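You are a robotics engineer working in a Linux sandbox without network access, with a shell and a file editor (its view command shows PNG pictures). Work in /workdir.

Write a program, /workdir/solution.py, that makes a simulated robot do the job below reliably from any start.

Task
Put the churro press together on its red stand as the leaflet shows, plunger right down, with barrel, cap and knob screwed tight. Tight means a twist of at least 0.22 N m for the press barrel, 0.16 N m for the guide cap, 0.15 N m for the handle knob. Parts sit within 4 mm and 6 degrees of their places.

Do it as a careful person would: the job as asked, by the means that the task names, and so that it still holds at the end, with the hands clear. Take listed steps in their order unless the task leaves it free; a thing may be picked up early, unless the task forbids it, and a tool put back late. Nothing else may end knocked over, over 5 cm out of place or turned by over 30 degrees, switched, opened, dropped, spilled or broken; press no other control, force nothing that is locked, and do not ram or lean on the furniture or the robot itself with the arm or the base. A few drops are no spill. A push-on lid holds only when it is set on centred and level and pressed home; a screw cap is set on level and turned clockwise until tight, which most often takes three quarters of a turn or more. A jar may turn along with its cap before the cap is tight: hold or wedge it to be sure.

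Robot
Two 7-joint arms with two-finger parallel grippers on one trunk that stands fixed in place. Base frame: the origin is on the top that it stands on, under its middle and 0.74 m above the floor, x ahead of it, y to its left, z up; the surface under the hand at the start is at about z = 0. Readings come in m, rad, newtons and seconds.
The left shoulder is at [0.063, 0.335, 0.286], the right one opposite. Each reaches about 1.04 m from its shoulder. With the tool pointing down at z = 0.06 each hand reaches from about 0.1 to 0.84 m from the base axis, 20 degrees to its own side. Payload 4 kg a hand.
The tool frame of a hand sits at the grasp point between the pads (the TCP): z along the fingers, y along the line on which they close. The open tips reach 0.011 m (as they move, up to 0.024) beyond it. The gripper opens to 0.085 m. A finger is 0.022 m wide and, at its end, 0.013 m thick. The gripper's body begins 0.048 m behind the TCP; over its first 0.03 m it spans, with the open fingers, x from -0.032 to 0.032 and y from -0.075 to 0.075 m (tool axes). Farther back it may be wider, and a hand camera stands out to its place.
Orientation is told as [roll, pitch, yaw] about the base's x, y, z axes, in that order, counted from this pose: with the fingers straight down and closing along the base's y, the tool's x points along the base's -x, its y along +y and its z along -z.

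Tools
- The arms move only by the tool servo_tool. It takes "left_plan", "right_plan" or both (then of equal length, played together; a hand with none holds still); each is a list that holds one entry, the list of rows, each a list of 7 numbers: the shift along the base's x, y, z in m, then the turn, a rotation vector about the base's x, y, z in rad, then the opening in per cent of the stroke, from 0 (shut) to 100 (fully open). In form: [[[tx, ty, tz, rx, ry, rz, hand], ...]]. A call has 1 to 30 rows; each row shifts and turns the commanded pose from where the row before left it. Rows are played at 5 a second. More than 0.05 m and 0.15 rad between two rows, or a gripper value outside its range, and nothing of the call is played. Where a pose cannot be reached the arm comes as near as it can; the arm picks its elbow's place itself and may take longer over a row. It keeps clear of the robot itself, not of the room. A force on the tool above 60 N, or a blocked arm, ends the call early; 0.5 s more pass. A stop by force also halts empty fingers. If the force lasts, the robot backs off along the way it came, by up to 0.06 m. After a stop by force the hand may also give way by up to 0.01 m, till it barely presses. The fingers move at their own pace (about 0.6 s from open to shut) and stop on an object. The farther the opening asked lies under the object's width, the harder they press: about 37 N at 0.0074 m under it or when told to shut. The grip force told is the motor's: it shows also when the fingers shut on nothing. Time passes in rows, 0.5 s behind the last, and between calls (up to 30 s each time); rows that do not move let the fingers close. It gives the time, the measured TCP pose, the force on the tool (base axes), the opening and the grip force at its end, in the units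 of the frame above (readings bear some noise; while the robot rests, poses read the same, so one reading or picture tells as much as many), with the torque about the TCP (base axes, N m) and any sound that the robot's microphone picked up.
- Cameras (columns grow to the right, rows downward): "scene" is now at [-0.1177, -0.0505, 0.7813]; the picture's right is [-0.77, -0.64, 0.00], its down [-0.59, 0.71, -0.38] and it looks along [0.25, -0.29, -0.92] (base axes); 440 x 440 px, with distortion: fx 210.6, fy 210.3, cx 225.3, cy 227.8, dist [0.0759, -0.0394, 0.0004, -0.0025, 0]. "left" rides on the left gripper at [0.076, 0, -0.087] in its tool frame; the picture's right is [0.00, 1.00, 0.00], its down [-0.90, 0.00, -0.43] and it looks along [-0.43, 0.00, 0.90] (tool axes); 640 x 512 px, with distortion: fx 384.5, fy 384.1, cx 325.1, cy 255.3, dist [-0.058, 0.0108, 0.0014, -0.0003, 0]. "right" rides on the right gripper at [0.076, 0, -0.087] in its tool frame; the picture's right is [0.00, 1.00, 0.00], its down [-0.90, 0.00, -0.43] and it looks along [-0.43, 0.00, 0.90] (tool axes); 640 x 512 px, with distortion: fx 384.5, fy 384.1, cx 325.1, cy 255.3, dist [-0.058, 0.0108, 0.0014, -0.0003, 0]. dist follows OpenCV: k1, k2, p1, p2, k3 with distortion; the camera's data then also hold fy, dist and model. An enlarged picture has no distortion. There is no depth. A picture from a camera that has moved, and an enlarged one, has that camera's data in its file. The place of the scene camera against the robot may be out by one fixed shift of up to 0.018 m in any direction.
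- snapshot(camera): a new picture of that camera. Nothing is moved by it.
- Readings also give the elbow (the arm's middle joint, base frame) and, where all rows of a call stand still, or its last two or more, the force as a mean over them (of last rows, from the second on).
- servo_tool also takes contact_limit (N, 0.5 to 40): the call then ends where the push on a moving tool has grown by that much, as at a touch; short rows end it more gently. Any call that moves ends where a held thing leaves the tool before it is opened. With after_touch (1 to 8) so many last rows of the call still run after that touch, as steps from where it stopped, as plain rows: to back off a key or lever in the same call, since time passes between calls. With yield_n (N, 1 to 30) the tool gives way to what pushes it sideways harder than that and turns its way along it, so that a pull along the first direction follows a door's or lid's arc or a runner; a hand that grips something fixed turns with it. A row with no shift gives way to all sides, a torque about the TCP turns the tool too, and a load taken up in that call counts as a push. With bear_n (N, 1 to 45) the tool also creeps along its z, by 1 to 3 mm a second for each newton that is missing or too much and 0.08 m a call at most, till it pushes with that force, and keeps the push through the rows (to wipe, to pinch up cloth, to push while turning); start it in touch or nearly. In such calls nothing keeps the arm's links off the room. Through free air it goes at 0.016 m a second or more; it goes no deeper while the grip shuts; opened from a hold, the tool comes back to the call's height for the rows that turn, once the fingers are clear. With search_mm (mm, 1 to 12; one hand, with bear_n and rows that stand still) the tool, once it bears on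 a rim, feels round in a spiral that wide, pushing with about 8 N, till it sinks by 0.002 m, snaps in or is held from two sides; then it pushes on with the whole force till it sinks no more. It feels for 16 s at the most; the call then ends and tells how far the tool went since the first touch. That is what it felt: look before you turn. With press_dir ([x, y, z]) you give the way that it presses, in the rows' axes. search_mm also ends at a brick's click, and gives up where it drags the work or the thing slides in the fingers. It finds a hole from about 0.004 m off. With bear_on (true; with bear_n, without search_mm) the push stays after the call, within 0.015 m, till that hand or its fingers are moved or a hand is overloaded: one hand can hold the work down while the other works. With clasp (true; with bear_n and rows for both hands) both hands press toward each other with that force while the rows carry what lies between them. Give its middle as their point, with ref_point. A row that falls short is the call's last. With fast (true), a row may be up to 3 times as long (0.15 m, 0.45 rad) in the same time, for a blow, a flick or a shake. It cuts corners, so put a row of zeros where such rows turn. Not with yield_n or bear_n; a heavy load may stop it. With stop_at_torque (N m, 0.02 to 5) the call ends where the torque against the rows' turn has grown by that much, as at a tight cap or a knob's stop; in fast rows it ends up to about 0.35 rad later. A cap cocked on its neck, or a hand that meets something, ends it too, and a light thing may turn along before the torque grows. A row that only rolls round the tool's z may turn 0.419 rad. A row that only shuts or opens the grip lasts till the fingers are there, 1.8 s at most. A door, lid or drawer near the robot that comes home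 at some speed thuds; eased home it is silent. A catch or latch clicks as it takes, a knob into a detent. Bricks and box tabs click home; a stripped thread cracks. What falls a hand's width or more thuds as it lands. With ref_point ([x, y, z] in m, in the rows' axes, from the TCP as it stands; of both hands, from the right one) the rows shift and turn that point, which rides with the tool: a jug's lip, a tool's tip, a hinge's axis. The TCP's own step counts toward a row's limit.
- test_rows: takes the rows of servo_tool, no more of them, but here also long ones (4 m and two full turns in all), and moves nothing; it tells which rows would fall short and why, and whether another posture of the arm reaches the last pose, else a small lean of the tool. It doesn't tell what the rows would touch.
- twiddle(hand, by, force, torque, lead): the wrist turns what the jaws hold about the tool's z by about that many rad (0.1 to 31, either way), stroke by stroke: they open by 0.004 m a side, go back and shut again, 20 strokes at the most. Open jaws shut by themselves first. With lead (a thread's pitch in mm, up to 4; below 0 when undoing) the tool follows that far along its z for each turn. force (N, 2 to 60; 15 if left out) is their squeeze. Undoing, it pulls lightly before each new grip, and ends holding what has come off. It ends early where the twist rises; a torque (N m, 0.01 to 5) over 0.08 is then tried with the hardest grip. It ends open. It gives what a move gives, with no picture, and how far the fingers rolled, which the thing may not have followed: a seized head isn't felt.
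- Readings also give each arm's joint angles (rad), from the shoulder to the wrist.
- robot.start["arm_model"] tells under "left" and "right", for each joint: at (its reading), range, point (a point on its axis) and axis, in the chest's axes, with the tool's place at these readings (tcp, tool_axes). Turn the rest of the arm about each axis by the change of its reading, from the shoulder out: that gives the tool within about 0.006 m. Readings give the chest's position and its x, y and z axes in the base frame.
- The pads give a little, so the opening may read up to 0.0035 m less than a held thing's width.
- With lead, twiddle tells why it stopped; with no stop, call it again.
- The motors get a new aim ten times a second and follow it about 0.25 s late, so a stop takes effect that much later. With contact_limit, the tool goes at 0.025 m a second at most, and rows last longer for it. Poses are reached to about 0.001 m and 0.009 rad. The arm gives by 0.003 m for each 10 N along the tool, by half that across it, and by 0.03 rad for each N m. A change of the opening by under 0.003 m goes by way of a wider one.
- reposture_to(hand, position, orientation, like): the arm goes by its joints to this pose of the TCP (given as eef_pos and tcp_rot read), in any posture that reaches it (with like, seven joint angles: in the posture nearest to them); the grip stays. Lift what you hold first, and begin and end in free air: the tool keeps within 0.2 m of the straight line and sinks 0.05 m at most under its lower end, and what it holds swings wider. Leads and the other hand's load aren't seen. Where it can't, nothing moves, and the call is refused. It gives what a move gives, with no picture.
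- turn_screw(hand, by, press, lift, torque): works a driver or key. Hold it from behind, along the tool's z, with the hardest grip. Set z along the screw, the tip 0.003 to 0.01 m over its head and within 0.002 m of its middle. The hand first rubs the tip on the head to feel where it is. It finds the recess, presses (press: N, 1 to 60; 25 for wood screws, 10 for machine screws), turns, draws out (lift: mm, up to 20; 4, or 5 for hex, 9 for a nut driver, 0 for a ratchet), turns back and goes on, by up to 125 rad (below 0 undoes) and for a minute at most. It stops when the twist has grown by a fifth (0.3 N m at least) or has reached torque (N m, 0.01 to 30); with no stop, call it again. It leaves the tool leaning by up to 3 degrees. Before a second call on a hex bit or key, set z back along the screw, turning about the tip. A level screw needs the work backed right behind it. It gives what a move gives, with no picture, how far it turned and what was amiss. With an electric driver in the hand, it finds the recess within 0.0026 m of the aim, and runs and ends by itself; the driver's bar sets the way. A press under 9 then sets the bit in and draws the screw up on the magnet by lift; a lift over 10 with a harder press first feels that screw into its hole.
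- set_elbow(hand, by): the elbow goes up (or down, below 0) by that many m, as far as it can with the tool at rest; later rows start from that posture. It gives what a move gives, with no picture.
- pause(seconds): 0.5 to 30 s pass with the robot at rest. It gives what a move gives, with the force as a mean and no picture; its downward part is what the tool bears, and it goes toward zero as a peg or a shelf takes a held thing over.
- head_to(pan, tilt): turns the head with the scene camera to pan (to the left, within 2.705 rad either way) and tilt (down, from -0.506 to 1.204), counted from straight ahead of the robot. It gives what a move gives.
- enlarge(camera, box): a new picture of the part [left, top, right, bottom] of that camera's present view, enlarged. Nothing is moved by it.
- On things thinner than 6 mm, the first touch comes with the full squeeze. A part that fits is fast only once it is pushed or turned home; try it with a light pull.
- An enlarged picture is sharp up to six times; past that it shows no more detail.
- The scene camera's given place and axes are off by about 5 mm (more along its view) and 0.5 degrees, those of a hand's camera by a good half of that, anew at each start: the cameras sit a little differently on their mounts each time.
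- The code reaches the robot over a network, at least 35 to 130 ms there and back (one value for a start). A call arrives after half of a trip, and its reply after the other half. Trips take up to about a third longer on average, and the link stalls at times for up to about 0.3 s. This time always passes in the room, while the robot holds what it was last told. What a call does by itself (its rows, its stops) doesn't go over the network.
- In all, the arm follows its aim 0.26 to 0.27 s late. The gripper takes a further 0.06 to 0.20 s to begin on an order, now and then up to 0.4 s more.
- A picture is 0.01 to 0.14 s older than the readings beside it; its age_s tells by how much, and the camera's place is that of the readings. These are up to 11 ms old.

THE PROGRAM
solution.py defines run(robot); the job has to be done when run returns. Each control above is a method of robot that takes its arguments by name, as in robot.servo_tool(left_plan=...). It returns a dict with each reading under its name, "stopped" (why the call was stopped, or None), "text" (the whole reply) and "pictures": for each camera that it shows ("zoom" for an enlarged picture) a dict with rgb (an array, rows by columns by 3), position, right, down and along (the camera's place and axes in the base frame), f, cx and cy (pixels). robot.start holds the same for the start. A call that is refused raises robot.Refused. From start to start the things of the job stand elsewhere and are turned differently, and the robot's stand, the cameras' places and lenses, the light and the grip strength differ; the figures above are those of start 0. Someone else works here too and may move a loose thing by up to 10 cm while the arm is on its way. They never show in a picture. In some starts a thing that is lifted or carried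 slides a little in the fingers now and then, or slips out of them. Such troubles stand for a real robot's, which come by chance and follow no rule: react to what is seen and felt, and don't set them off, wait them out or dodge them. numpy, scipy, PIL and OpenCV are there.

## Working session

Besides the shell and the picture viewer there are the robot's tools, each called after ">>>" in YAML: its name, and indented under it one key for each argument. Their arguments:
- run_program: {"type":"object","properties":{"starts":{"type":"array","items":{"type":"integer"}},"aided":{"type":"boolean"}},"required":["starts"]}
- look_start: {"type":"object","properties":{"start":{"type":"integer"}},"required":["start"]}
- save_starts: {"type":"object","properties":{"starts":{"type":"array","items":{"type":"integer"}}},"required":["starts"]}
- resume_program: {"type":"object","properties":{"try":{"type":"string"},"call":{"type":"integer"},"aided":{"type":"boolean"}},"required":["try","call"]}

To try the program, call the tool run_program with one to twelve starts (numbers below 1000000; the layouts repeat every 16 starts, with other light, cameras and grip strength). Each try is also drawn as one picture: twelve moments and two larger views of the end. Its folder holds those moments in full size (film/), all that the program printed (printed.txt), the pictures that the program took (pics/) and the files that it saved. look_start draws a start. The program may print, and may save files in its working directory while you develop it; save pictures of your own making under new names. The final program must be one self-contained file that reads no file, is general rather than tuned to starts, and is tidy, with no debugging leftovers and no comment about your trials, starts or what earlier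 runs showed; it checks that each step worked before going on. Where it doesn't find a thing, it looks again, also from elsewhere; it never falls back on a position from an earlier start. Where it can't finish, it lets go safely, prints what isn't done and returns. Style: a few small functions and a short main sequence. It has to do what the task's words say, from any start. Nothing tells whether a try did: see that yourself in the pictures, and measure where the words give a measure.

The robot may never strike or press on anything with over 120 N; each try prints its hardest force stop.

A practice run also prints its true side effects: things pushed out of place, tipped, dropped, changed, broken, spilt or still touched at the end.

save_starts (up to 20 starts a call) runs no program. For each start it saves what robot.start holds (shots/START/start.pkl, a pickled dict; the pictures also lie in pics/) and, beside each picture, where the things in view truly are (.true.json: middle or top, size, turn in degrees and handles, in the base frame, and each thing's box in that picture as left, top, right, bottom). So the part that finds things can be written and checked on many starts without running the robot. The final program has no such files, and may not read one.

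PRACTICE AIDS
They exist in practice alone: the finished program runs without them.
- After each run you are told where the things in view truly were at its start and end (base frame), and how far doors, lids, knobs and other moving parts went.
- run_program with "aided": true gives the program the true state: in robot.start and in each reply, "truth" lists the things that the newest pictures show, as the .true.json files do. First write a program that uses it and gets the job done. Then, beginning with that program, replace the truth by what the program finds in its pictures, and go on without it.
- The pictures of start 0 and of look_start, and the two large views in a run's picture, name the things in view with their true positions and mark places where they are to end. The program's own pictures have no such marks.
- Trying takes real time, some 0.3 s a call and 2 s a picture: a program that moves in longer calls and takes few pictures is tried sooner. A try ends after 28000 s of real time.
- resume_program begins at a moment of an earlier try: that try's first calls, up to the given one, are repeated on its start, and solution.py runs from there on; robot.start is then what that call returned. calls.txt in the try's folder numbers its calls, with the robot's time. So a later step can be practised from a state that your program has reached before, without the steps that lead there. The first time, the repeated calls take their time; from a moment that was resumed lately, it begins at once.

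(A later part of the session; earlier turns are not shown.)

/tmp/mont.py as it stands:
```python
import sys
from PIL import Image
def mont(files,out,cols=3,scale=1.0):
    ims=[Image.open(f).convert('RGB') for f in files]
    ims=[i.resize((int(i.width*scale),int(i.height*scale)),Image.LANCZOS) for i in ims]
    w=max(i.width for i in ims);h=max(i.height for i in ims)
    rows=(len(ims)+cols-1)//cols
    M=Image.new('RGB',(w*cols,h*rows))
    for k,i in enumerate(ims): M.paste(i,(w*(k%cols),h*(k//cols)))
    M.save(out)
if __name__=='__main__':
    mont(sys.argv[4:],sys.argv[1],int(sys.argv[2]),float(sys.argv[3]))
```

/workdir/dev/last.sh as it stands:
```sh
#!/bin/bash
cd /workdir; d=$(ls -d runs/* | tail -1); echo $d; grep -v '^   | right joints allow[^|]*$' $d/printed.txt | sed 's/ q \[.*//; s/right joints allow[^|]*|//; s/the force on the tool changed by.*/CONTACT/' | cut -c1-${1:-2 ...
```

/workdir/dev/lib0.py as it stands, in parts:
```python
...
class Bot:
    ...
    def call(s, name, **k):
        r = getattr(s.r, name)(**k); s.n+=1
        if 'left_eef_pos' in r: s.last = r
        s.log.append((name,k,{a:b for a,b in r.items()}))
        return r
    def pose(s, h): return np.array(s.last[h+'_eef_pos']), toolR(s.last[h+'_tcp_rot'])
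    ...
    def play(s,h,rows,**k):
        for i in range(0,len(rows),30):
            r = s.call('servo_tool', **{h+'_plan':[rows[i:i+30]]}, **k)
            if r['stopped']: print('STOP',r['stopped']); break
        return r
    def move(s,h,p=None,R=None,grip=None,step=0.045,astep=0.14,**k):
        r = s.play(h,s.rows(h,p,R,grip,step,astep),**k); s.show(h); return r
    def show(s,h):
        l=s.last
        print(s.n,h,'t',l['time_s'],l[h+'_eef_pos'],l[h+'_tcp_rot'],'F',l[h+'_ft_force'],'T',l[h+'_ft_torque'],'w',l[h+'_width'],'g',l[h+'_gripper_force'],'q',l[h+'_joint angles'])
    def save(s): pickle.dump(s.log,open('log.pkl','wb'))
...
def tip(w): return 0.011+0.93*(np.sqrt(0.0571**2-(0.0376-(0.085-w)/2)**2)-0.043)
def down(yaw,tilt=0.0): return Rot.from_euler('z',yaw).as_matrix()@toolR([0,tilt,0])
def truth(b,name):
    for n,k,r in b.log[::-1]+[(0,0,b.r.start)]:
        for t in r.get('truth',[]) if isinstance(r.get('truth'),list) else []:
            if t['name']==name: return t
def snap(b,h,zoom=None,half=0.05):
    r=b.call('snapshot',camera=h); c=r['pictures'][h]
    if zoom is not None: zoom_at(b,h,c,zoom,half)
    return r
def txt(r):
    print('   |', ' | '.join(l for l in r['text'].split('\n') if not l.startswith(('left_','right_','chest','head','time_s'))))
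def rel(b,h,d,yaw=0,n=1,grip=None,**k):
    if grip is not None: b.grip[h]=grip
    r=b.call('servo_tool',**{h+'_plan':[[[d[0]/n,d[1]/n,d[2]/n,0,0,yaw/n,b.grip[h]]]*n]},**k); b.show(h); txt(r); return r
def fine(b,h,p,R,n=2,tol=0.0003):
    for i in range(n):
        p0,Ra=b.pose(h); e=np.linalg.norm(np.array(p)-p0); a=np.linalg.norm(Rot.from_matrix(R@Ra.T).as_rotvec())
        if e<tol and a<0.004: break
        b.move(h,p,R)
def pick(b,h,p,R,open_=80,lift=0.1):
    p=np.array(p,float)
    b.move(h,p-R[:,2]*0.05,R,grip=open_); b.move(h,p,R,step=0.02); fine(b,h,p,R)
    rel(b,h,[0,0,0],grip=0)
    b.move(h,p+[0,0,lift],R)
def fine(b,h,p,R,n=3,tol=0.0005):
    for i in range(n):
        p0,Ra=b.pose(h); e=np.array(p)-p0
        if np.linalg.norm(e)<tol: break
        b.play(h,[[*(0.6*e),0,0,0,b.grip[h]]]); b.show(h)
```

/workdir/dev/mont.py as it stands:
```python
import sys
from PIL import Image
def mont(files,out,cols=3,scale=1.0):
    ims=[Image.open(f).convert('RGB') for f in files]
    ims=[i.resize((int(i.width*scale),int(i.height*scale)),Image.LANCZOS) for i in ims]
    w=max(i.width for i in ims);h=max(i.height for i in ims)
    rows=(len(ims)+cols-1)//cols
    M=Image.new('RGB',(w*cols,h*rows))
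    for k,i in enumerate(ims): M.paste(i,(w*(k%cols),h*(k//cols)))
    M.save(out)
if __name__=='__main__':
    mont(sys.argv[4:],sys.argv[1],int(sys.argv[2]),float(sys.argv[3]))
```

View /tmp/m.png

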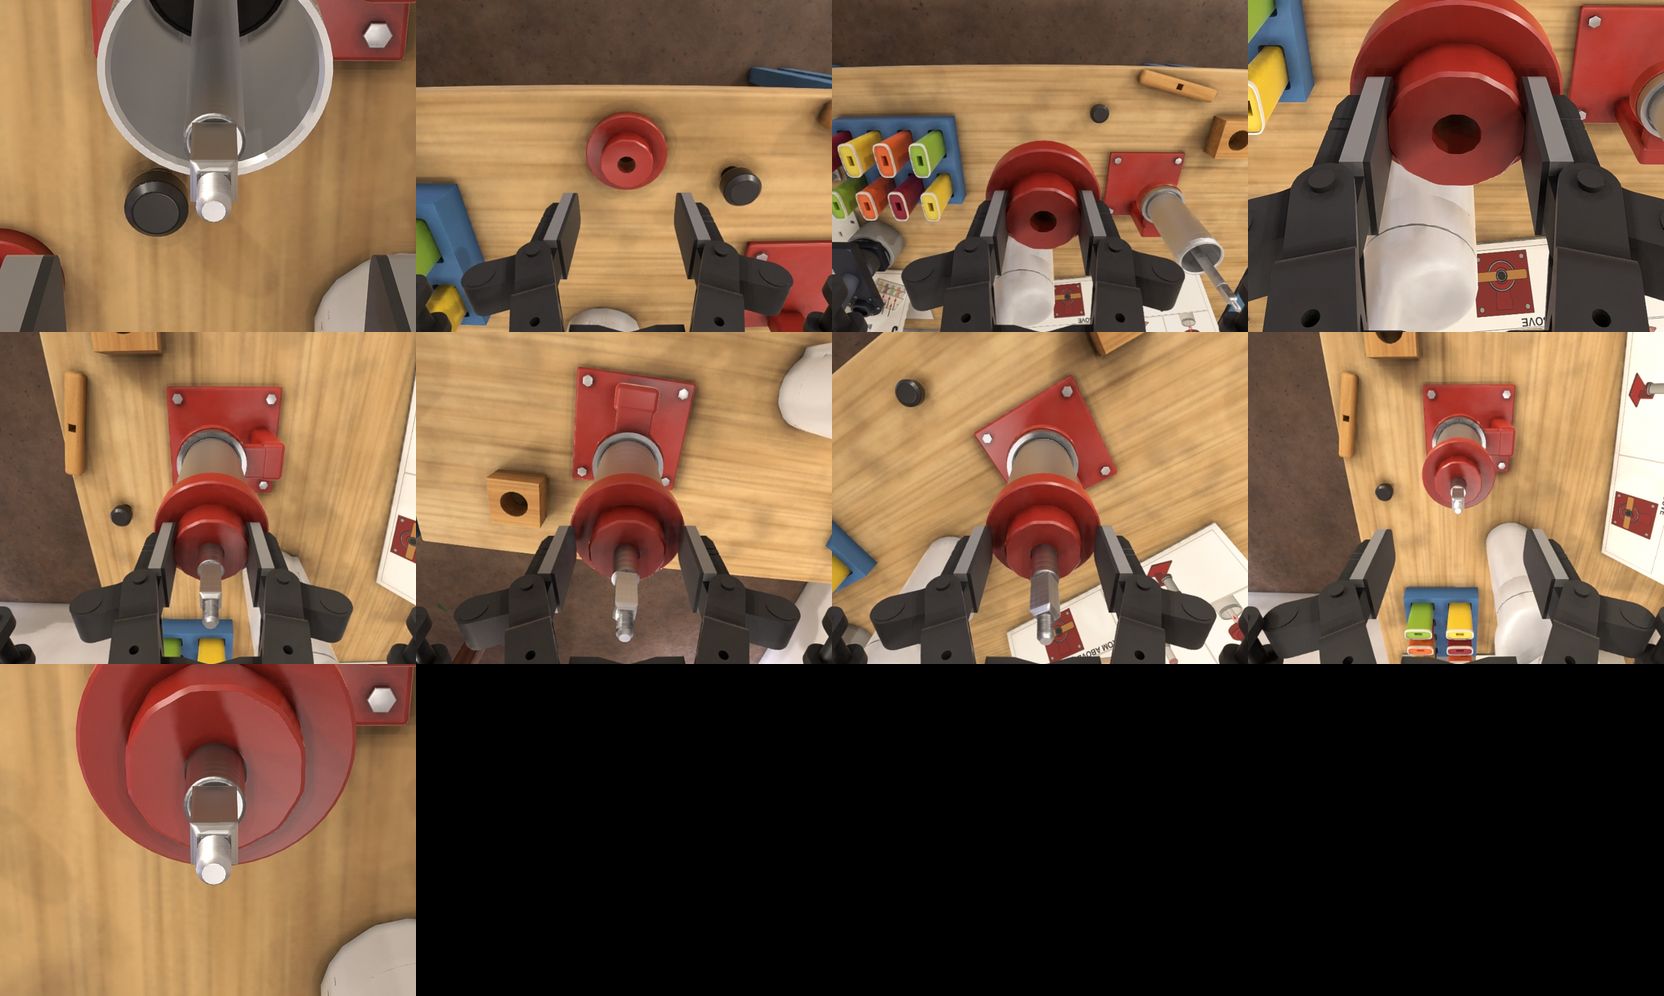

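```bash
cd /workdir; cat > /tmp/body.py <<'EOF'
def run(robot):
    b=Bot(robot); h='right'; b.grip[h]=80
    ring=np.array([0.158,-0.5505])
    r=b.call('pause',seconds=0.5); b.show(h)
    R=down(np.radians(77))
    han=[0.331,-0.574]
    b.move(h,[*han,0.33],R,grip=50)
    b.move(h,[*han,0.08],R); snap(b,h,[*han,0.019],0.02)
    pick(b,h,[*han,0.003+tip(0.022)],R,50,0.28)
    snap(b,h,b.pose(h)[0],0.03)
    R=down(np.pi/2)
    b.move(h,[*ring,0.305],R); fine(b,h,[*ring,0.302],R,n=4)
    for i in range(12):
        r=rel(b,h,[0,0,-0.004],n=1,contact_limit=5)
        if r['stopped']: break
    snap(b,h,b.pose(h)[0],0.03); print(truth(b,'cross handle'))
    rel(b,h,[0,0,0],grip=50)
    b.move(h,[*ring,0.32],R); snap(b,h,[*ring,0.265],0.02); print(truth(b,'cross handle'))
    kn=[0.287,-0.45]
    b.move(h,[*kn,0.32],R,grip=60)
    pick(b,h,[*kn,0.010+tip(0.03)],R,60,0.29)
    snap(b,h,b.pose(h)[0],0.03)
    b.move(h,[*ring,0.32],R); fine(b,h,[*ring,0.312],R,n=4)
    for i in range(12):
        r=rel(b,h,[0,0,-0.004],n=1,contact_limit=5)
        if r['stopped']: break
    snap(b,h,b.pose(h)[0],0.03); print(truth(b,'handle knob'))
    b.save()
EOF
cat dev/kin.py dev/lib0.py /tmp/body.py > solution.py
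```

```text
(no output)
```

>>> resume_program:
  try: "012_start12"
  call: 141
  aided: true

```text
start 12: the program ran to its end; ended at 365 s after 54 calls; force stops 0; side effects: churro knob is still touched; picture: runs/013_start12/film.png
truly, at the start (base frame, m): star nozzle middle [0.149, -0.723, 0.025], turned 166.0 degrees; plunger middle [0.008, -0.508, 0.083], turned 168.0 degrees; cross handle middle [0.331, -0.574, 0.01], turned -103.0 degrees; press barrel middle [0.026, -0.653, 0.058], turned -148.0 degrees; guide cap middle [0.266, -0.357, 0.015], turned 43.0 degrees; nozzle rest middle [0.248, -0.69, 0.017], turned 90.0 degrees; hibiscus mould middle [0.238, -0.027, 0.053], turned 90.0 degrees; pineapple mould middle [0.238, -0.079, 0.053], turned 90.0 degrees; mamey mould middle [0.238, -0.131, 0.053], turned 90.0 degrees; lime mould middle [0.238, -0.183, 0.053], turned 90.0 degrees; lime mould middle [0.158, -0.027, 0.053], turned 90.0 degrees; mamey mould middle [0.158, -0.079, 0.053], turned 90.0 degrees
truly, at the end (base frame, m): plunger middle [0.158, -0.55, 0.189], turned -180.0 degrees; cross handle middle [0.158, -0.55, 0.254], turned -90.0 degrees; press barrel middle [0.158, -0.55, 0.147], turned 16.0 degrees; guide cap middle [0.158, -0.55, 0.212], turned 137.0 degrees; handle knob middle [0.158, -0.55, 0.284], turned 154.0 degrees; nozzle rest middle [0.248, -0.69, 0.017], turned 90.0 degrees; hibiscus mould middle [0.238, -0.027, 0.053], turned 90.0 degrees; pineapple mould middle [0.238, -0.079, 0.053], turned 90.0 degrees; mamey mould middle [0.238, -0.131, 0.053], turned 90.0 degrees; leaflet middle [-0.2, -0.527, 0.133], turned 98.0 degrees; lime mould middle [0.238, -0.183, 0.053], turned 90.0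 degrees; pineapple mould middle [0.158, -0.183, 0.053], turned 90.0 degrees; lime mould middle [0.158, -0.027, 0.053], turned 90.0 degrees; mamey mould middle [0.158, -0.079, 0.053], turned 90.0 degrees
033]
40 right t 353.8 [0.2866, -0.4502, 0.0335] [-0.005, -0.002, 1.564] F [-0.3, 0.5, 0.7] T [0.02, 0.05, -0.01] w 0.0511 g 0.0 q [-0.49, 0.508, 0.009, 2.471, -0.052, 0.157, -1.03]
41 right t 355.5 [0.2866, -0.4502, 0.0333] [-0.005, -0.002, 1.564] F [-0.7, -0.1, 0.4] T [0.02, 0.0, 0.04] w 0.03 g 40.5 q [-0.489, 0.51, 0.01, 2.471, -0.052, 0.157, -1.03]
   | right joints allow a turn about the tool's z of: [3.316, -5.585]
42 right t 357.5 [0.2868, -0.4484, 0.3243] [0.0, 0.002, 1.571] F [0.6, -0.1, -1.0] T [-0.01, 0.03, -0.04] w 0.03 g 40.9 q [-0.403, -0.124, 0.07, 1.918, 0.01, 1.347, -1.1]
45 right t 359.2 [0.1568, -0.5519, 0.3187] [0.0, 0.002, 1.569] F [0.0, -0.2, -0.1] T [-0.01, 0.01, 0.04] w 0.03 g 40.7 q [-0.661, -0.182, 0.41, 1.97, 0.075, 1.337, -0.524]
46 right t 360.0 [0.1583, -0.5509, 0.3151] [0.0, 0.002, 1.571] F [0.1, -0.3, 0.1] T [-0.01, 0.0, -0.01] w 0.03 g 41.1 q [-0.66, -0.18, 0.407, 1.981, 0.073, 1.325, -0.527]
47 right t 360.8 [0.1586, -0.5511, 0.3137] [-0.002, 0.002, 1.569] F [-0.5, -0.2, 0.4] T [-0.01, -0.01, 0.01] w 0.03 g 40.7 q [-0.66, -0.178, 0.408, 1.984, 0.073, 1.319, -0.527]
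48 right t 361.6 [0.1586, -0.5511, 0.3123] [-0.002, 0.002, 1.569] F [-0.3, -0.2, -0.3] T [0.03, 0.01, 0.03] w 0.03 g 40.4 q [-0.66, -0.178, 0.408, 1.988, 0.072, 1.316, -0.527]
49 right t 362.4 [0.1586, -0.5511, 0.3125] [-0.002, 0.002, 1.569] F [0.3, 0.1, -1.4] T [0.0, -0.02, -0.02] w 0.03 g 40.5 q [-0.66, -0.178, 0.408, 1.988, 0.072, 1.316, -0.527]
50 right t 363.1 [0.1583, -0.5504, 0.3076] [0.0, 0.0, 1.569] F [0.4, 0.3, -0.7] T [-0.04, -0.02, 0.01] w 0.03 g 40.8 q [-0.661, -0.175, 0.41, 2.002, 0.072, 1.3, -0.525]
   | right joints allow a turn about the tool's z of: [2.618, -5.061]
51 right t 363.9 [0.1585, -0.5504, 0.3022] [-0.004, 0.0, 1.569] F [0.9, -0.1, -1.5] T [-0.03, -0.11, 0.02] w 0.03 g 40.4 q [-0.661, -0.173, 0.414, 2.018, 0.07, 1.281, -0.522]
   | right joints allow a turn about the tool's z of: [2.618, -5.061]
52 right t 365.0 [0.1586, -0.5505, 0.3022] [-0.004, 0.002, 1.569] F [-0.3, 0.5, 0.1] T [0.01, -0.06, 0.02] w 0.03 g 40.7 q [-0.661, -0.171, 0.414, 2.018, 0.07, 1.279, -0.522]
   | right joints allow a turn about the tool's z of: [2.618, -5.061] | stopped in row 1 (right hand): the force on the tool changed by as much as was asked; the commanded pose now lies on the row's line, as far along as the tool got
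{'name': 'handle knob', 'centre': [0.158, -0.55, 0.284], 'size': [0.03, 0.03, 0.029], 'yaw': 154.0, 'tilt': 0, 'foot_top_z': [0.269, 0.298]}
```

```bash
/workdir/dev/last.sh 200
```

```text
runs/013_start12
1 right t 319.9 [0.1574, -0.5494, 0.3217] [-0.002, 0.0, 1.592] F [0.2, 0.3, 0.1] T [0.02, 0.0, 0.01] w 0.0682 g 0.0
2 right t 321.3 [0.3324, -0.5749, 0.3312] [0.003, -0.005, 1.344] F [-0.1, 0.7, -0.3] T [0.0, 0.02, -0.02] w 0.0433 g 0.1
3 right t 323.1 [0.3276, -0.571, 0.0751] [0.0, 0.0, 1.346] F [-0.3, 0.0, 0.2] T [-0.01, -0.01, 0.02] w 0.0433 g 0.0
6 right t 324.0 [0.3319, -0.5747, 0.0777] [-0.002, 0.002, 1.346] F [0.7, 0.0, -0.6] T [-0.03, 0.0, 0.02] w 0.0433 g 0.1
7 right t 325.2 [0.331, -0.5755, 0.0285] [0.005, -0.004, 1.337] F [-0.3, 0.2, 0.0] T [-0.02, -0.02, 0.02] w 0.0433 g 0.1
8 right t 326.0 [0.3323, -0.5752, 0.0283] [0.001, -0.002, 1.337] F [0.3, -0.1, -0.1] T [0.02, 0.01, -0.02] w 0.0433 g 0.2
9 right t 326.8 [0.3318, -0.5743, 0.0271] [0.001, -0.004, 1.337] F [0.4, -0.6, 0.5] T [-0.04, 0.0, -0.01] w 0.0433 g 0.1
10 right t 327.6 [0.3318, -0.5745, 0.0262] [0.001, -0.002, 1.337] F [0.6, 0.2, -0.4] T [-0.04, 0.03, -0.04] w 0.0433 g 0.0
11 right t 328.8 [0.3318, -0.5744, 0.026] [0.003, -0.004, 1.337] F [-0.6, 0.3, 0.2] T [0.01, -0.03, -0.01] w 0.0221 g 40.6
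12 right t 330.8 [0.3315, -0.5734, 0.3095] [-0.004, 0.0, 1.346] F [-0.1, 0.0, -1.2] T [-0.02, 0.0, 0.03] w 0.0221 g 41.2
15 right t 332.5 [0.1563, -0.5498, 0.3022] [0.0, 0.003, 1.569] F [0.1, -0.8, -0.2] T [-0.04, 0.0, 0.02] w 0.0221 g 41.1
16 right t 333.3 [0.1572, -0.5509, 0.3022] [0.0, 0.002, 1.567] F [0.0, 0.2, -0.1] T [0.01, 0.01, -0.01] w 0.0221 g 40.5
17 right t 334.1 [0.1578, -0.5515, 0.302] [-0.002, 0.002, 1.567] F [0.4, 0.6, -0.5] T [0.01, -0.01, -0.02] w 0.0221 g 41.1
18 right t 334.9 [0.1591, -0.5505, 0.3029] [-0.002, 0.004, 1.567] F [0.2, -0.1, -0.5] T [0.0, 0.01, -0.03] w 0.0221 g 40.7
19 right t 335.7 [0.1584, -0.55, 0.3019] [-0.002, 0.002, 1.567] F [0.0, -0.3, -0.3] T [0.01, -0.03, -0.02] w 0.0221 g 41.3
20 right t 336.4 [0.1583, -0.5495, 0.298] [0.0, 0.002, 1.567] F [0.3, -0.4, -0.6] T [0.01, -0.02, 0.03] w 0.0221 g 41.0
21 right t 337.2 [0.1588, -0.55, 0.2943] [-0.002, 0.002, 1.567] F [-0.9, 0.1, -0.7] T [0.03, -0.02, 0.02] w 0.0221 g 40.5
22 right t 338.0 [0.1582, -0.5493, 0.29] [0.0, 0.002, 1.567] F [0.2, 1.3, 0.0] T [0.03, 0.0, -0.03] w 0.0221 g 41.3
23 right t 338.8 [0.1588, -0.55, 0.2858] [0.0, 0.002, 1.567] F [0.0, 0.2, -0.5] T [-0.01, -0.02, 0.01] w 0.0221 g 40.7
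24 right t 339.6 [0.1584, -0.55, 0.2826] [0.0, 0.002, 1.567] F [0.9, -0.2, -0.7] T [0.02, -0.01, -0.01] w 0.0221 g 40.3
25 right t 340.4 [0.1588, -0.5502, 0.2778] [0.0, 0.002, 1.567] F [-0.1, 0.2, -0.3] T [-0.01, 0.0, 0.01] w 0.0221 g 40.6
26 right t 341.2 [0.1585, -0.5501, 0.2746] [0.0, 0.002, 1.567] F [0.0, 0.0, 0.5] T [0.01, -0.02, -0.02] w 0.0221 g 41.3
27 right t 342.0 [0.1584, -0.55, 0.2708] [0.0, 0.002, 1.567] F [-0.4, -0.8, -0.4] T [0.0, -0.01, 0.03] w 0.0221 g 40.4
28 right t 343.1 [0.1583, -0.5506, 0.2701] [-0.002, 0.002, 1.567] F [-0.1, 0.0, 0.0] T [-0.03, 0.01, 0.0] w 0.0221 g 40.5
   |  stopped in row 1 (right hand): CONTACT
{'name': 'cross handle', 'centre': [0.159, -0.55, 0.254], 'size': [0.13, 0.022, 0.019], 'yaw': -90.0, 'tilt': 0, 'foot_top_z': [0.244, 0.263]}
31 right t 344.2 [0.1581, -0.5498, 0.2703] [-0.002, 0.002, 1.567] F [-0.6, 0.4, 0.0] T [-0.02, -0.03, -0.03] w 0.0426 g 0.0
32 right t 345.2 [0.1571, -0.5507, 0.3197] [0.0, 0.003, 1.576] F [0.3, -1.0, 1.4] T [0.02, 0.03, 0.01] w 0.0426 g 0.0
{'name': 'cross handle', 'centre': [0.158, -0.55, 0.254], 'size': [0.13, 0.022, 0.019], 'yaw': -90.0, 'tilt': 0, 'foot_top_z': [0.244, 0.263]}
35 right t 347.7 [0.2853, -0.4517, 0.3208] [0.005, -0.005, 1.573] F [0.6, -0.7, 0.3] T [0.0, 0.02, 0.04] w 0.0511 g 0.1
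36 right t 350.3 [0.2901, -0.4495, 0.0835] [0.002, 0.005, 1.573] F [-1.0, -0.4, 0.9] T [-0.01, 0.0, -0.01] w 0.0511 g 0.1
37 right t 351.5 [0.287, -0.4483, 0.0325] [-0.004, -0.002, 1.562] F [0.5, -0.1, -0.1] T [0.01, -0.02, 0.01] w 0.0511 g 0.1
38 right t 352.2 [0.2877, -0.4505, 0.0333] [-0.005, -0.002, 1.564] F [-0.1, 0.9, -0.6] T [0.02, -0.03, 0.0] w 0.0511 g 0.0
39 right t 353.0 [0.2868, -0.4493, 0.0334] [-0.005, -0.002, 1.562] F [0.9, 1.0, -0.1] T [-0.03, -0.01, 0.01] w 0.0511 g 0.0
40 right t 353.8 [0.2866, -0.4502, 0.0335] [-0.005, -0.002, 1.564] F [-0.3, 0.5, 0.7] T [0.02, 0.05, -0.01] w 0.0511 g 0.0
41 right t 355.5 [0.2866, -0.4502, 0.0333] [-0.005, -0.002, 1.564] F [-0.7, -0.1, 0.4] T [0.02, 0.0, 0.04] w 0.03 g 40.5
42 right t 357.5 [0.2868, -0.4484, 0.3243] [0.0, 0.002, 1.571] F [0.6, -0.1, -1.0] T [-0.01, 0.03, -0.04] w 0.03 g 40.9
45 right t 359.2 [0.1568, -0.5519, 0.3187] [0.0, 0.002, 1.569] F [0.0, -0.2, -0.1] T [-0.01, 0.01, 0.04] w 0.03 g 40.7
46 right t 360.0 [0.1583, -0.5509, 0.3151] [0.0, 0.002, 1.571] F [0.1, -0.3, 0.1] T [-0.01, 0.0, -0.01] w 0.03 g 41.1
47 right t 360.8 [0.1586, -0.5511, 0.3137] [-0.002, 0.002, 1.569] F [-0.5, -0.2, 0.4] T [-0.01, -0.01, 0.01] w 0.03 g 40.7
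48 right t 361.6 [0.1586, -0.5511, 0.3123] [-0.002, 0.002, 1.569] F [-0.3, -0.2, -0.3] T [0.03, 0.01, 0.03] w 0.03 g 40.4
49 right t 362.4 [0.1586, -0.5511, 0.3125] [-0.002, 0.002, 1.569] F [0.3, 0.1, -1.4] T [0.0, -0.02, -0.02] w 0.03 g 40.5
50 right t 363.1 [0.1583, -0.5504, 0.3076] [0.0, 0.0, 1.569] F [0.4, 0.3, -0.7] T [-0.04, -0.02, 0.01] w 0.03 g 40.8
51 right t 363.9 [0.1585, -0.5504, 0.3022] [-0.004, 0.0, 1.569] F [0.9, -0.1, -1.5] T [-0.03, -0.11, 0.02] w 0.03 g 40.4
52 right t 365.0 [0.1586, -0.5505, 0.3022] [-0.004, 0.002, 1.569] F [-0.3, 0.5, 0.1] T [0.01, -0.06, 0.02] w 0.03 g 40.7
   |  stopped in row 1 (right hand): CONTACT
{'name': 'handle knob', 'centre': [0.158, -0.55, 0.284], 'size': [0.03, 0.03, 0.029], 'yaw': 154.0, 'tilt': 0, 'foot_top_z': [0.269, 0.298]}
195 365.1 s enlarge
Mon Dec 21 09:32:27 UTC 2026
```

View /tmp/m.png

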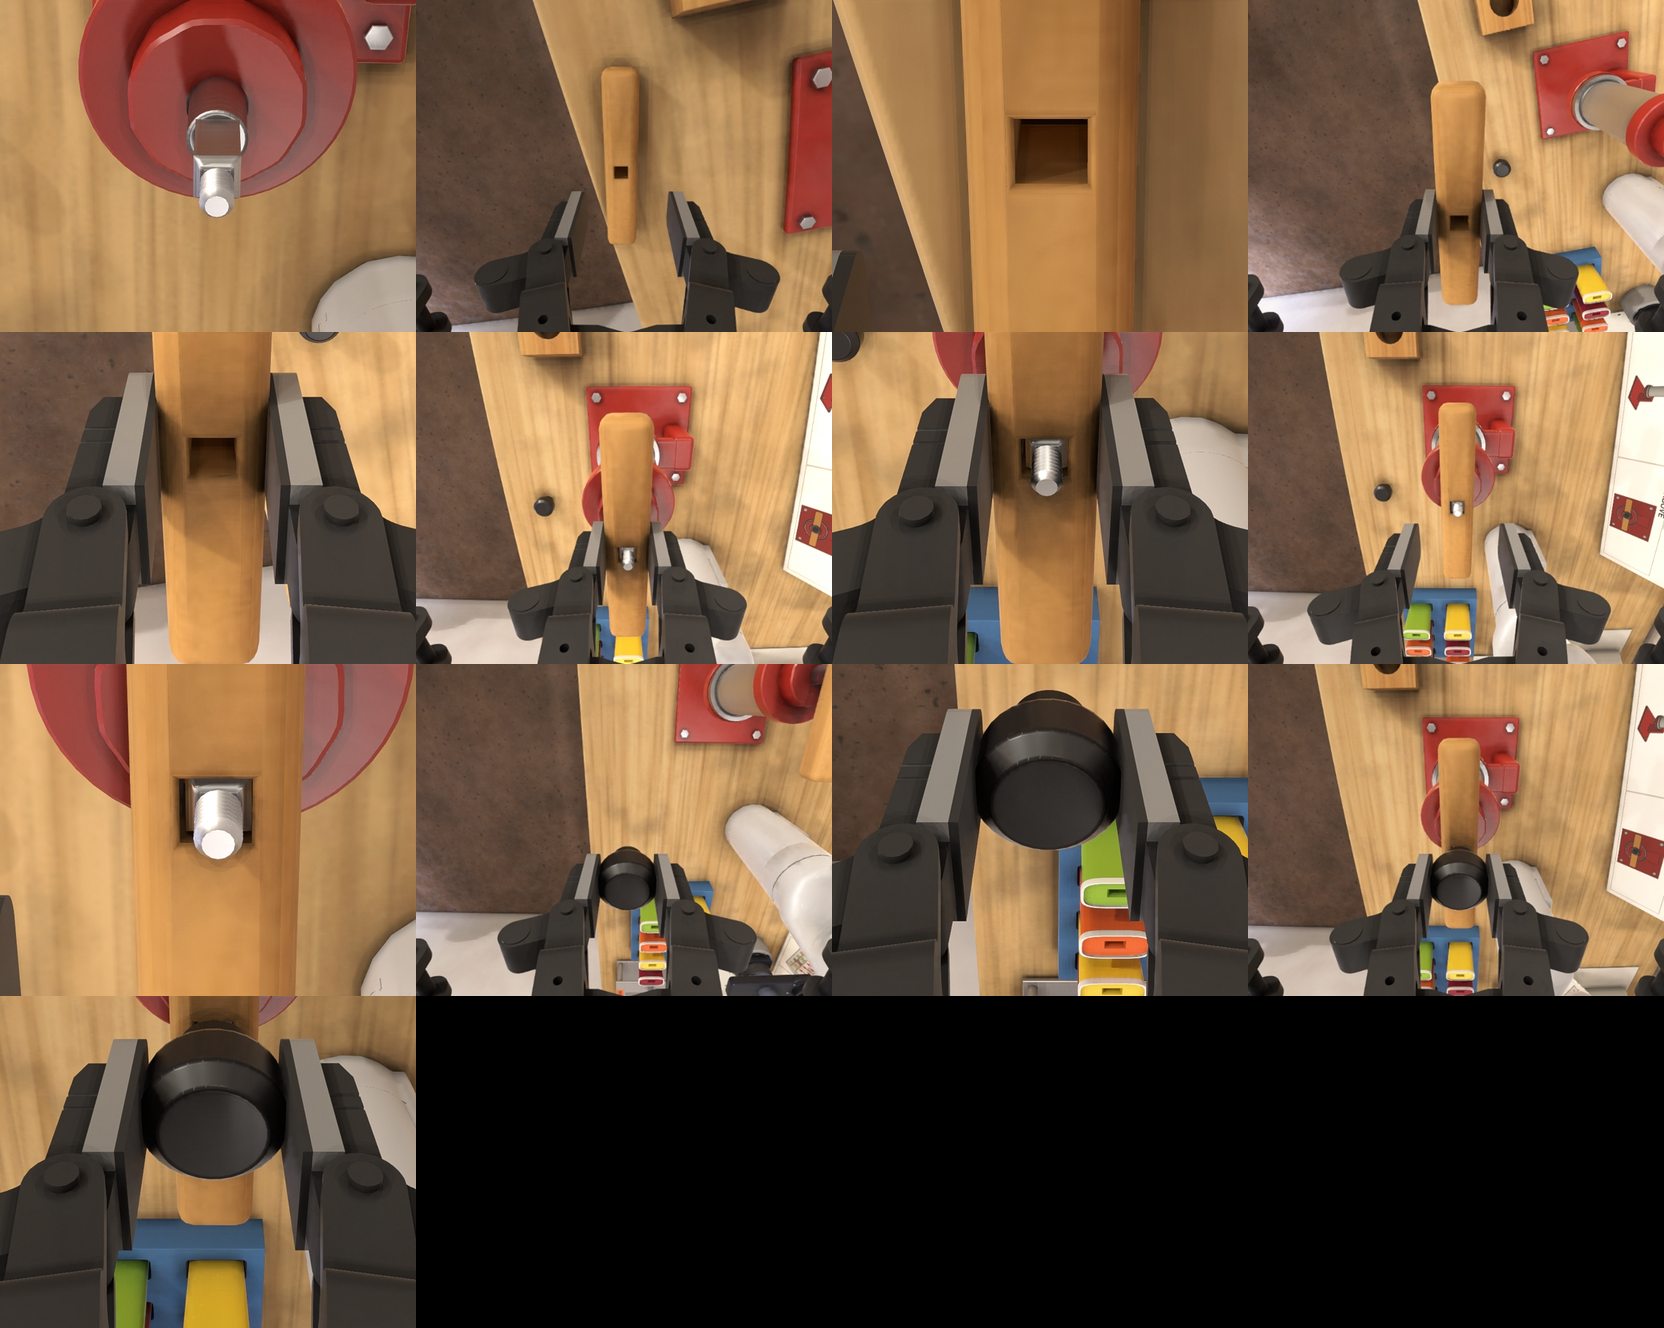

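```bash
cd /workdir; cat > /tmp/body.py <<'EOF'
def st(b,h):
    snap(b,h); print('      ',[(n,truth(b,n)['yaw'],truth(b,n)['foot_top_z'][0]) for n in ('handle knob','cross handle','plunger')])
def run(robot):
    b=Bot(robot); h='right'; b.grip[h]=0
    r=b.call('pause',seconds=0.5); b.show(h)
    rel(b,h,[0,0,0],n=3,bear_n=3)
    rel(b,h,[0,0,0],yaw=-2.0,n=8,bear_n=3,stop_at_torque=0.25); st(b,h)
    for F in (3,10,20,30):
        rel(b,h,[0,0,0],grip=50)
        rel(b,h,[0,0,0],yaw=4.0,n=10)
        rel(b,h,[0,0,0],grip=0)
        rel(b,h,[0,0,0],n=4,bear_n=F)
        rel(b,h,[0,0,0],yaw=-4.0,n=12,bear_n=F,stop_at_torque=0.25); st(b,h)
    b.save()
EOF
cat dev/kin.py dev/lib0.py /tmp/body.py > solution.py
```

```text
(no output)
```

>>> resume_program:
  try: "013_start12"
  call: 195
  aided: true

```text
start 12: the program ran to its end; ended at 425 s after 28 calls; force stops 0; side effects: churro bar is still touched; churro knob is still touched; picture: runs/014_start12/film.png
truly, at the start (base frame, m): star nozzle middle [0.149, -0.723, 0.025], turned 166.0 degrees; plunger middle [0.008, -0.508, 0.083], turned 168.0 degrees; cross handle middle [0.331, -0.574, 0.01], turned -103.0 degrees; press barrel middle [0.026, -0.653, 0.058], turned -148.0 degrees; guide cap middle [0.266, -0.357, 0.015], turned 43.0 degrees; nozzle rest middle [0.248, -0.69, 0.017], turned 90.0 degrees; hibiscus mould middle [0.238, -0.027, 0.053], turned 90.0 degrees; pineapple mould middle [0.238, -0.079, 0.053], turned 90.0 degrees; mamey mould middle [0.238, -0.131, 0.053], turned 90.0 degrees; lime mould middle [0.238, -0.183, 0.053], turned 90.0 degrees; lime mould middle [0.158, -0.027, 0.053], turned 90.0 degrees; mamey mould middle [0.158, -0.079, 0.053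], turned 90.0 degrees
truly, at the end (base frame, m): cross handle middle [0.158, -0.55, 0.253], turned -143.0 degrees; press barrel middle [0.158, -0.55, 0.147], turned 16.0 degrees; guide cap middle [0.158, -0.55, 0.212], turned 137.0 degrees; handle knob middle [0.159, -0.55, 0.281], turned 52.0 degrees; nozzle rest middle [0.248, -0.69, 0.017], turned 90.0 degrees; hibiscus mould middle [0.238, -0.027, 0.053], turned 90.0 degrees; pineapple mould middle [0.238, -0.079, 0.053], turned 90.0 degrees; mamey mould middle [0.238, -0.131, 0.053], turned 90.0 degrees; leaflet middle [-0.2, -0.527, 0.133], turned 98.0 degrees; lime mould middle [0.238, -0.183, 0.053], turned 90.0 degrees; pineapple mould middle [0.158, -0.183, 0.053], turned 90.0 degrees; lime mould middle [0.158, -0.027, 0.053], turned 90.0 degrees; mamey mould middle [0.158, -0.079, 0.053], turned 90.0 degrees
8 right t 406.2 [0.1582, -0.55, 0.2944] [0.005, 0.002, -2.709] F [0.7, 0.1, 0.5] T [0.03, 0.0, -0.02] w 0.0427 g 0.0 q [0.824, -0.881, 0.888, 2.053, 0.654, 1.705, 0.379]
   | right joints allow a turn about the tool's z of: [4.538, -3.142]
19 right t 407.4 [0.1579, -0.5502, 0.2948] [0.0, -0.007, -2.707] F [1.0, -0.4, -0.3] T [0.05, 0.01, -0.01] w 0.0296 g 41.6 q [0.829, -0.876, 0.897, 2.047, 0.653, 1.71, 0.382]
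   | right joints allow a turn about the tool's z of: [4.538, -3.142]
20 right t 408.8 [0.1587, -0.5504, 0.2947] [0.0, -0.009, -2.709] F [-4.0, 2.3, 21.1] T [0.07, 0.1, -0.01] w 0.0296 g 40.5 q [0.831, -0.873, 0.902, 2.047, 0.654, 1.707, 0.382]
   | right joints allow a turn about the tool's z of: [4.538, -3.142]
21 right t 415.4 [0.1586, -0.551, 0.2935] [0.002, -0.005, -0.424] F [-2.4, 4.5, 20.8] T [0.03, 0.05, 0.0] w 0.0296 g 40.6 q [-0.408, -0.195, 0.625, 2.046, 0.113, 1.253, -2.576]
   | right joints allow a turn about the tool's z of: [0.524, -6.283]
       [('handle knob', 72.0, 0.267), ('cross handle', -132.0, 0.244), ('plunger', 139.0, 0.106)]
23 right t 417.0 [0.1585, -0.5509, 0.2936] [0.002, -0.005, -0.424] F [0.2, -0.7, 0.3] T [0.0, -0.02, 0.0] w 0.043 g 0.0 q [-0.412, -0.195, 0.621, 2.046, 0.115, 1.253, -2.578]
   | right joints allow a turn about the tool's z of: [0.524, -6.283]
24 right t 420.7 [0.1587, -0.5509, 0.286] [0.005, 0.004, -2.701] F [-0.3, -0.4, 0.1] T [0.0, 0.0, 0.02] w 0.043 g 0.0 q [0.846, -0.911, 0.892, 2.073, 0.674, 1.705, 0.354]
   | right joints allow a turn about the tool's z of: [4.538, -3.142]
25 right t 422.2 [0.1586, -0.5507, 0.2866] [0.005, 0.004, -2.71] F [-0.1, 0.7, 1.8] T [0.0, 0.01, 0.0] w 0.0287 g 40.9 q [0.845, -0.908, 0.894, 2.072, 0.672, 1.703, 0.349]
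   | right joints allow a turn about the tool's z of: [4.538, -3.142]
26 right t 423.6 [0.1589, -0.5506, 0.2865] [0.005, 0.004, -2.71] F [-4.5, 4.3, 29.6] T [0.1, 0.1, -0.03] w 0.0287 g 40.9 q [0.845, -0.906, 0.895, 2.072, 0.672, 1.702, 0.349]
   | right joints allow a turn about the tool's z of: [4.538, -1.745]
27 right t 425.1 [0.159, -0.5501, 0.2864] [0.002, 0.002, -3.058] F [-0.1, 0.6, 1.5] T [0.04, 0.04, 0.01] w 0.0287 g 40.7 q [0.747, -0.81, 0.948, 2.072, 0.63, 1.609, 0.131]
   | right joints allow a turn about the tool's z of: [4.189, -3.491] | stopped in row 2 (right hand): the torque grew by the amount asked; the commanded pose is now the measured one
       [('handle knob', 52.0, 0.267), ('cross handle', -143.0, 0.244), ('plunger', 134.0, 0.106)]
```

```bash
/workdir/dev/last.sh 200
```

```text
runs/014_start12
1 right t 367.7 [0.1583, -0.55, 0.3019] [0.0, 0.0, 1.571] F [0.0, -0.6, 0.5] T [0.0, 0.0, 0.0] w 0.0302 g 41.2
2 right t 368.8 [0.1584, -0.5502, 0.3018] [0.0, 0.0, 1.571] F [0.0, 0.9, 5.3] T [0.01, 0.03, 0.01] w 0.0302 g 40.5
3 right t 372.4 [0.1581, -0.5504, 0.3015] [0.0, 0.0, -0.426] F [0.0, -0.1, 2.8] T [0.03, 0.0, 0.05] w 0.0297 g 40.9
       [('handle knob', 39.0, 0.269), ('cross handle', -91.0, 0.244), ('plunger', 179.0, 0.106)]
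5 right t 373.5 [0.158, -0.5503, 0.3008] [0.0, 0.0, -0.426] F [0.1, 0.1, 0.3] T [-0.02, 0.0, 0.02] w 0.0434 g 0.0
6 right t 377.2 [0.1579, -0.5505, 0.3005] [0.005, 0.002, -2.705] F [-1.2, -0.3, 0.0] T [-0.01, 0.0, 0.01] w 0.0434 g 0.1
7 right t 378.4 [0.1581, -0.5503, 0.3006] [0.005, -0.001, -2.707] F [0.1, -0.1, 0.2] T [0.03, -0.01, 0.01] w 0.0288 g 40.8
8 right t 379.7 [0.1582, -0.5505, 0.3006] [0.004, -0.001, -2.707] F [-0.8, 0.2, 3.3] T [0.03, 0.02, -0.02] w 0.0288 g 41.1
9 right t 386.3 [0.1579, -0.5505, 0.2999] [0.003, 0.0, -0.429] F [-0.6, -0.4, 4.2] T [-0.01, 0.03, 0.01] w 0.0288 g 40.6
       [('handle knob', 170.0, 0.268), ('cross handle', -131.0, 0.244), ('plunger', 140.0, 0.106)]
11 right t 387.6 [0.158, -0.5507, 0.2987] [0.003, 0.0, -0.431] F [-0.1, -0.1, -0.4] T [0.04, 0.01, 0.0] w 0.0425 g 0.0
12 right t 391.4 [0.1584, -0.5502, 0.2994] [0.004, -0.005, -2.705] F [-0.3, 0.8, 0.2] T [0.02, -0.01, 0.0] w 0.0425 g 0.1
13 right t 392.5 [0.1585, -0.5502, 0.2994] [0.004, -0.007, -2.709] F [0.2, -1.1, 0.3] T [0.0, 0.04, 0.03] w 0.0295 g 40.7
14 right t 393.9 [0.1588, -0.5504, 0.2994] [0.002, -0.007, -2.709] F [-1.7, 0.7, 11.0] T [0.03, 0.07, -0.01] w 0.0295 g 41.2
15 right t 400.5 [0.1577, -0.5503, 0.2988] [0.002, -0.002, -0.426] F [-0.5, 0.9, 9.5] T [0.08, 0.02, 0.01] w 0.0295 g 40.9
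       [('handle knob', -60.0, 0.267), ('cross handle', -131.0, 0.244), ('plunger', 140.0, 0.106)]
17 right t 402.5 [0.1575, -0.5501, 0.2988] [0.002, -0.002, -0.426] F [0.3, -0.9, -0.2] T [-0.03, 0.01, 0.0] w 0.0427 g 0.0
18 right t 406.2 [0.1582, -0.55, 0.2944] [0.005, 0.002, -2.709] F [0.7, 0.1, 0.5] T [0.03, 0.0, -0.02] w 0.0427 g 0.0
19 right t 407.4 [0.1579, -0.5502, 0.2948] [0.0, -0.007, -2.707] F [1.0, -0.4, -0.3] T [0.05, 0.01, -0.01] w 0.0296 g 41.6
20 right t 408.8 [0.1587, -0.5504, 0.2947] [0.0, -0.009, -2.709] F [-4.0, 2.3, 21.1] T [0.07, 0.1, -0.01] w 0.0296 g 40.5
21 right t 415.4 [0.1586, -0.551, 0.2935] [0.002, -0.005, -0.424] F [-2.4, 4.5, 20.8] T [0.03, 0.05, 0.0] w 0.0296 g 40.6
       [('handle knob', 72.0, 0.267), ('cross handle', -132.0, 0.244), ('plunger', 139.0, 0.106)]
23 right t 417.0 [0.1585, -0.5509, 0.2936] [0.002, -0.005, -0.424] F [0.2, -0.7, 0.3] T [0.0, -0.02, 0.0] w 0.043 g 0.0
24 right t 420.7 [0.1587, -0.5509, 0.286] [0.005, 0.004, -2.701] F [-0.3, -0.4, 0.1] T [0.0, 0.0, 0.02] w 0.043 g 0.0
25 right t 422.2 [0.1586, -0.5507, 0.2866] [0.005, 0.004, -2.71] F [-0.1, 0.7, 1.8] T [0.0, 0.01, 0.0] w 0.0287 g 40.9
26 right t 423.6 [0.1589, -0.5506, 0.2865] [0.005, 0.004, -2.71] F [-4.5, 4.3, 29.6] T [0.1, 0.1, -0.03] w 0.0287 g 40.9
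27 right t 425.1 [0.159, -0.5501, 0.2864] [0.002, 0.002, -3.058] F [-0.1, 0.6, 1.5] T [0.04, 0.04, 0.01] w 0.0287 g 40.7
   |  stopped in row 2 (right hand): the torque grew by the amount asked; the commanded pose is now the measured one
       [('handle knob', 52.0, 0.267), ('cross handle', -143.0, 0.244), ('plunger', 134.0, 0.106)]
223 425.2 s snapshot
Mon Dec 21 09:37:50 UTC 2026
```

```bash
cd /workdir; cat > /tmp/body.py <<'EOF'
def st(b,h):
    snap(b,h); print('      ',[(n,truth(b,n)['yaw'],truth(b,n)['foot_top_z'][0]) for n in ('handle knob','cross handle','plunger')], b.last['right_elbow'])
def run(robot):
    b=Bot(robot); h='right'; b.grip[h]=0
    r=b.call('pause',seconds=0.5); b.show(h)
    rel(b,h,[0,0,0],n=3,bear_n=8)
    rel(b,h,[0,0,0],yaw=-2.0,n=8,bear_n=8,stop_at_torque=0.25); st(b,h)
    row=lambda yaw,g:[0,0,0,0,0,yaw,g]
    for i in range(14):
        rows=[row(0,50)]+[row(0.4,50)]*7+[row(0,0)]*2+[row(-0.4,0)]*7
        r=b.play(h,rows,bear_n=8); b.show(h); txt(r); st(b,h)
        if truth(b,'handle knob')['foot_top_z'][0]<0.2645: break
    b.save()
EOF
cat dev/kin.py dev/lib0.py /tmp/body.py > solution.py
```

```text
(no output)
```

>>> resume_program:
  try: "013_start12"
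  call: 195
  aided: true

```text
start 12: the program ran to its end; ended at 520 s after 32 calls; force stops 0; side effects: churro bar is still touched; churro knob is still touched; picture: runs/015_start12/film.png
truly, at the start (base frame, m): star nozzle middle [0.149, -0.723, 0.025], turned 166.0 degrees; plunger middle [0.008, -0.508, 0.083], turned 168.0 degrees; cross handle middle [0.331, -0.574, 0.01], turned -103.0 degrees; press barrel middle [0.026, -0.653, 0.058], turned -148.0 degrees; guide cap middle [0.266, -0.357, 0.015], turned 43.0 degrees; nozzle rest middle [0.248, -0.69, 0.017], turned 90.0 degrees; hibiscus mould middle [0.238, -0.027, 0.053], turned 90.0 degrees; pineapple mould middle [0.238, -0.079, 0.053], turned 90.0 degrees; mamey mould middle [0.238, -0.131, 0.053], turned 90.0 degrees; lime mould middle [0.238, -0.183, 0.053], turned 90.0 degrees; lime mould middle [0.158, -0.027, 0.053], turned 90.0 degrees; mamey mould middle [0.158, -0.079, 0.053], turned 90.0 degrees
truly, at the end (base frame, m): cross handle middle [0.158, -0.55, 0.254], turned -12.0 degrees; press barrel middle [0.158, -0.55, 0.147], turned 16.0 degrees; guide cap middle [0.158, -0.55, 0.212], turned 137.0 degrees; handle knob middle [0.158, -0.55, 0.281], turned -37.0 degrees; nozzle rest middle [0.248, -0.69, 0.017], turned 90.0 degrees; hibiscus mould middle [0.238, -0.027, 0.053], turned 90.0 degrees; pineapple mould middle [0.238, -0.079, 0.053], turned 90.0 degrees; mamey mould middle [0.238, -0.131, 0.053], turned 90.0 degrees; leaflet middle [-0.2, -0.527, 0.133], turned 98.0 degrees; lime mould middle [0.238, -0.183, 0.053], turned 90.0 degrees; pineapple mould middle [0.158, -0.183, 0.053], turned 90.0 degrees; lime mould middle [0.158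, -0.027, 0.053], turned 90.0 degrees; mamey mould middle [0.158, -0.079, 0.053], turned 90.0 degrees
 [0.05, 0.06, 0.03] w 0.0296 g 40.4 q [-0.857, -0.141, 0.258, 2.054, 0.038, 1.225, -2.468]
   | right joints allow a turn about the tool's z of: [0.524, -6.283]
       [('handle knob', 33.0, 0.267), ('cross handle', -119.0, 0.244), ('plunger', 157.0, 0.106)] [0.0181, -0.2918, 0.7044]
21 right t 468.2 [0.1578, -0.5503, 0.2864] [0.0, 0.0, -0.427] F [-1.0, 1.6, 8.4] T [0.02, 0.02, 0.09] w 0.0294 g 40.7 q [-0.853, -0.141, 0.262, 2.056, 0.038, 1.223, -2.468]
   | right joints allow a turn about the tool's z of: [0.524, -6.283]
       [('handle knob', -104.0, 0.266), ('cross handle', -172.0, 0.244), ('plunger', 104.0, 0.106)] [0.0181, -0.2918, 0.7044]
23 right t 478.5 [0.1581, -0.5501, 0.2866] [0.0, 0.0, -0.424] F [-0.9, 1.3, 8.5] T [0.08, 0.02, 0.09] w 0.0294 g 40.2 q [-0.855, -0.143, 0.258, 2.056, 0.038, 1.223, -2.468]
   | right joints allow a turn about the tool's z of: [0.524, -6.283]
       [('handle knob', 116.0, 0.266), ('cross handle', 63.0, 0.244), ('plunger', -21.0, 0.106)] [0.0181, -0.2918, 0.7044]
25 right t 488.6 [0.1579, -0.5502, 0.2866] [0.004, 0.0, -0.427] F [-0.4, 0.8, 7.4] T [-0.03, 0.0, 0.07] w 0.0297 g 40.2 q [-0.855, -0.141, 0.262, 2.054, 0.037, 1.225, -2.466]
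   | right joints allow a turn about the tool's z of: [0.524, -6.283]
       [('handle knob', -22.0, 0.266), ('cross handle', -62.0, 0.244), ('plunger', -146.0, 0.106)] [0.0181, -0.2918, 0.7044]
27 right t 499.1 [0.1578, -0.5502, 0.2866] [0.002, 0.0, -0.426] F [-0.8, 1.4, 6.9] T [0.04, -0.02, 0.04] w 0.0297 g 40.9 q [-0.855, -0.143, 0.262, 2.056, 0.038, 1.225, -2.468]
   | right joints allow a turn about the tool's z of: [0.524, -6.283]
       [('handle knob', -140.0, 0.266), ('cross handle', -159.0, 0.244), ('plunger', 117.0, 0.106)] [0.0181, -0.2918, 0.7044]
29 right t 509.7 [0.1579, -0.5505, 0.2866] [0.002, 0.0, -0.426] F [-1.1, 2.1, 11.5] T [0.11, 0.03, 0.04] w 0.0297 g 39.9 q [-0.855, -0.141, 0.262, 2.054, 0.038, 1.225, -2.466]
   | right joints allow a turn about the tool's z of: [0.524, -6.283]
       [('handle knob', 70.0, 0.266), ('cross handle', 74.0, 0.244), ('plunger', -9.0, 0.106)] [0.0181, -0.2918, 0.7044]
31 right t 520.2 [0.1582, -0.5506, 0.2826] [0.004, -0.002, -0.429] F [1.4, 0.1, 5.8] T [0.02, 0.02, 0.05] w 0.0292 g 40.8 q [-0.845, -0.138, 0.276, 2.065, 0.037, 1.211, -2.466]
   | right joints allow a turn about the tool's z of: [0.524, -6.283]
       [('handle knob', -37.0, 0.266), ('cross handle', -12.0, 0.244), ('plunger', -96.0, 0.106)] [0.0172, -0.2915, 0.7068]
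```

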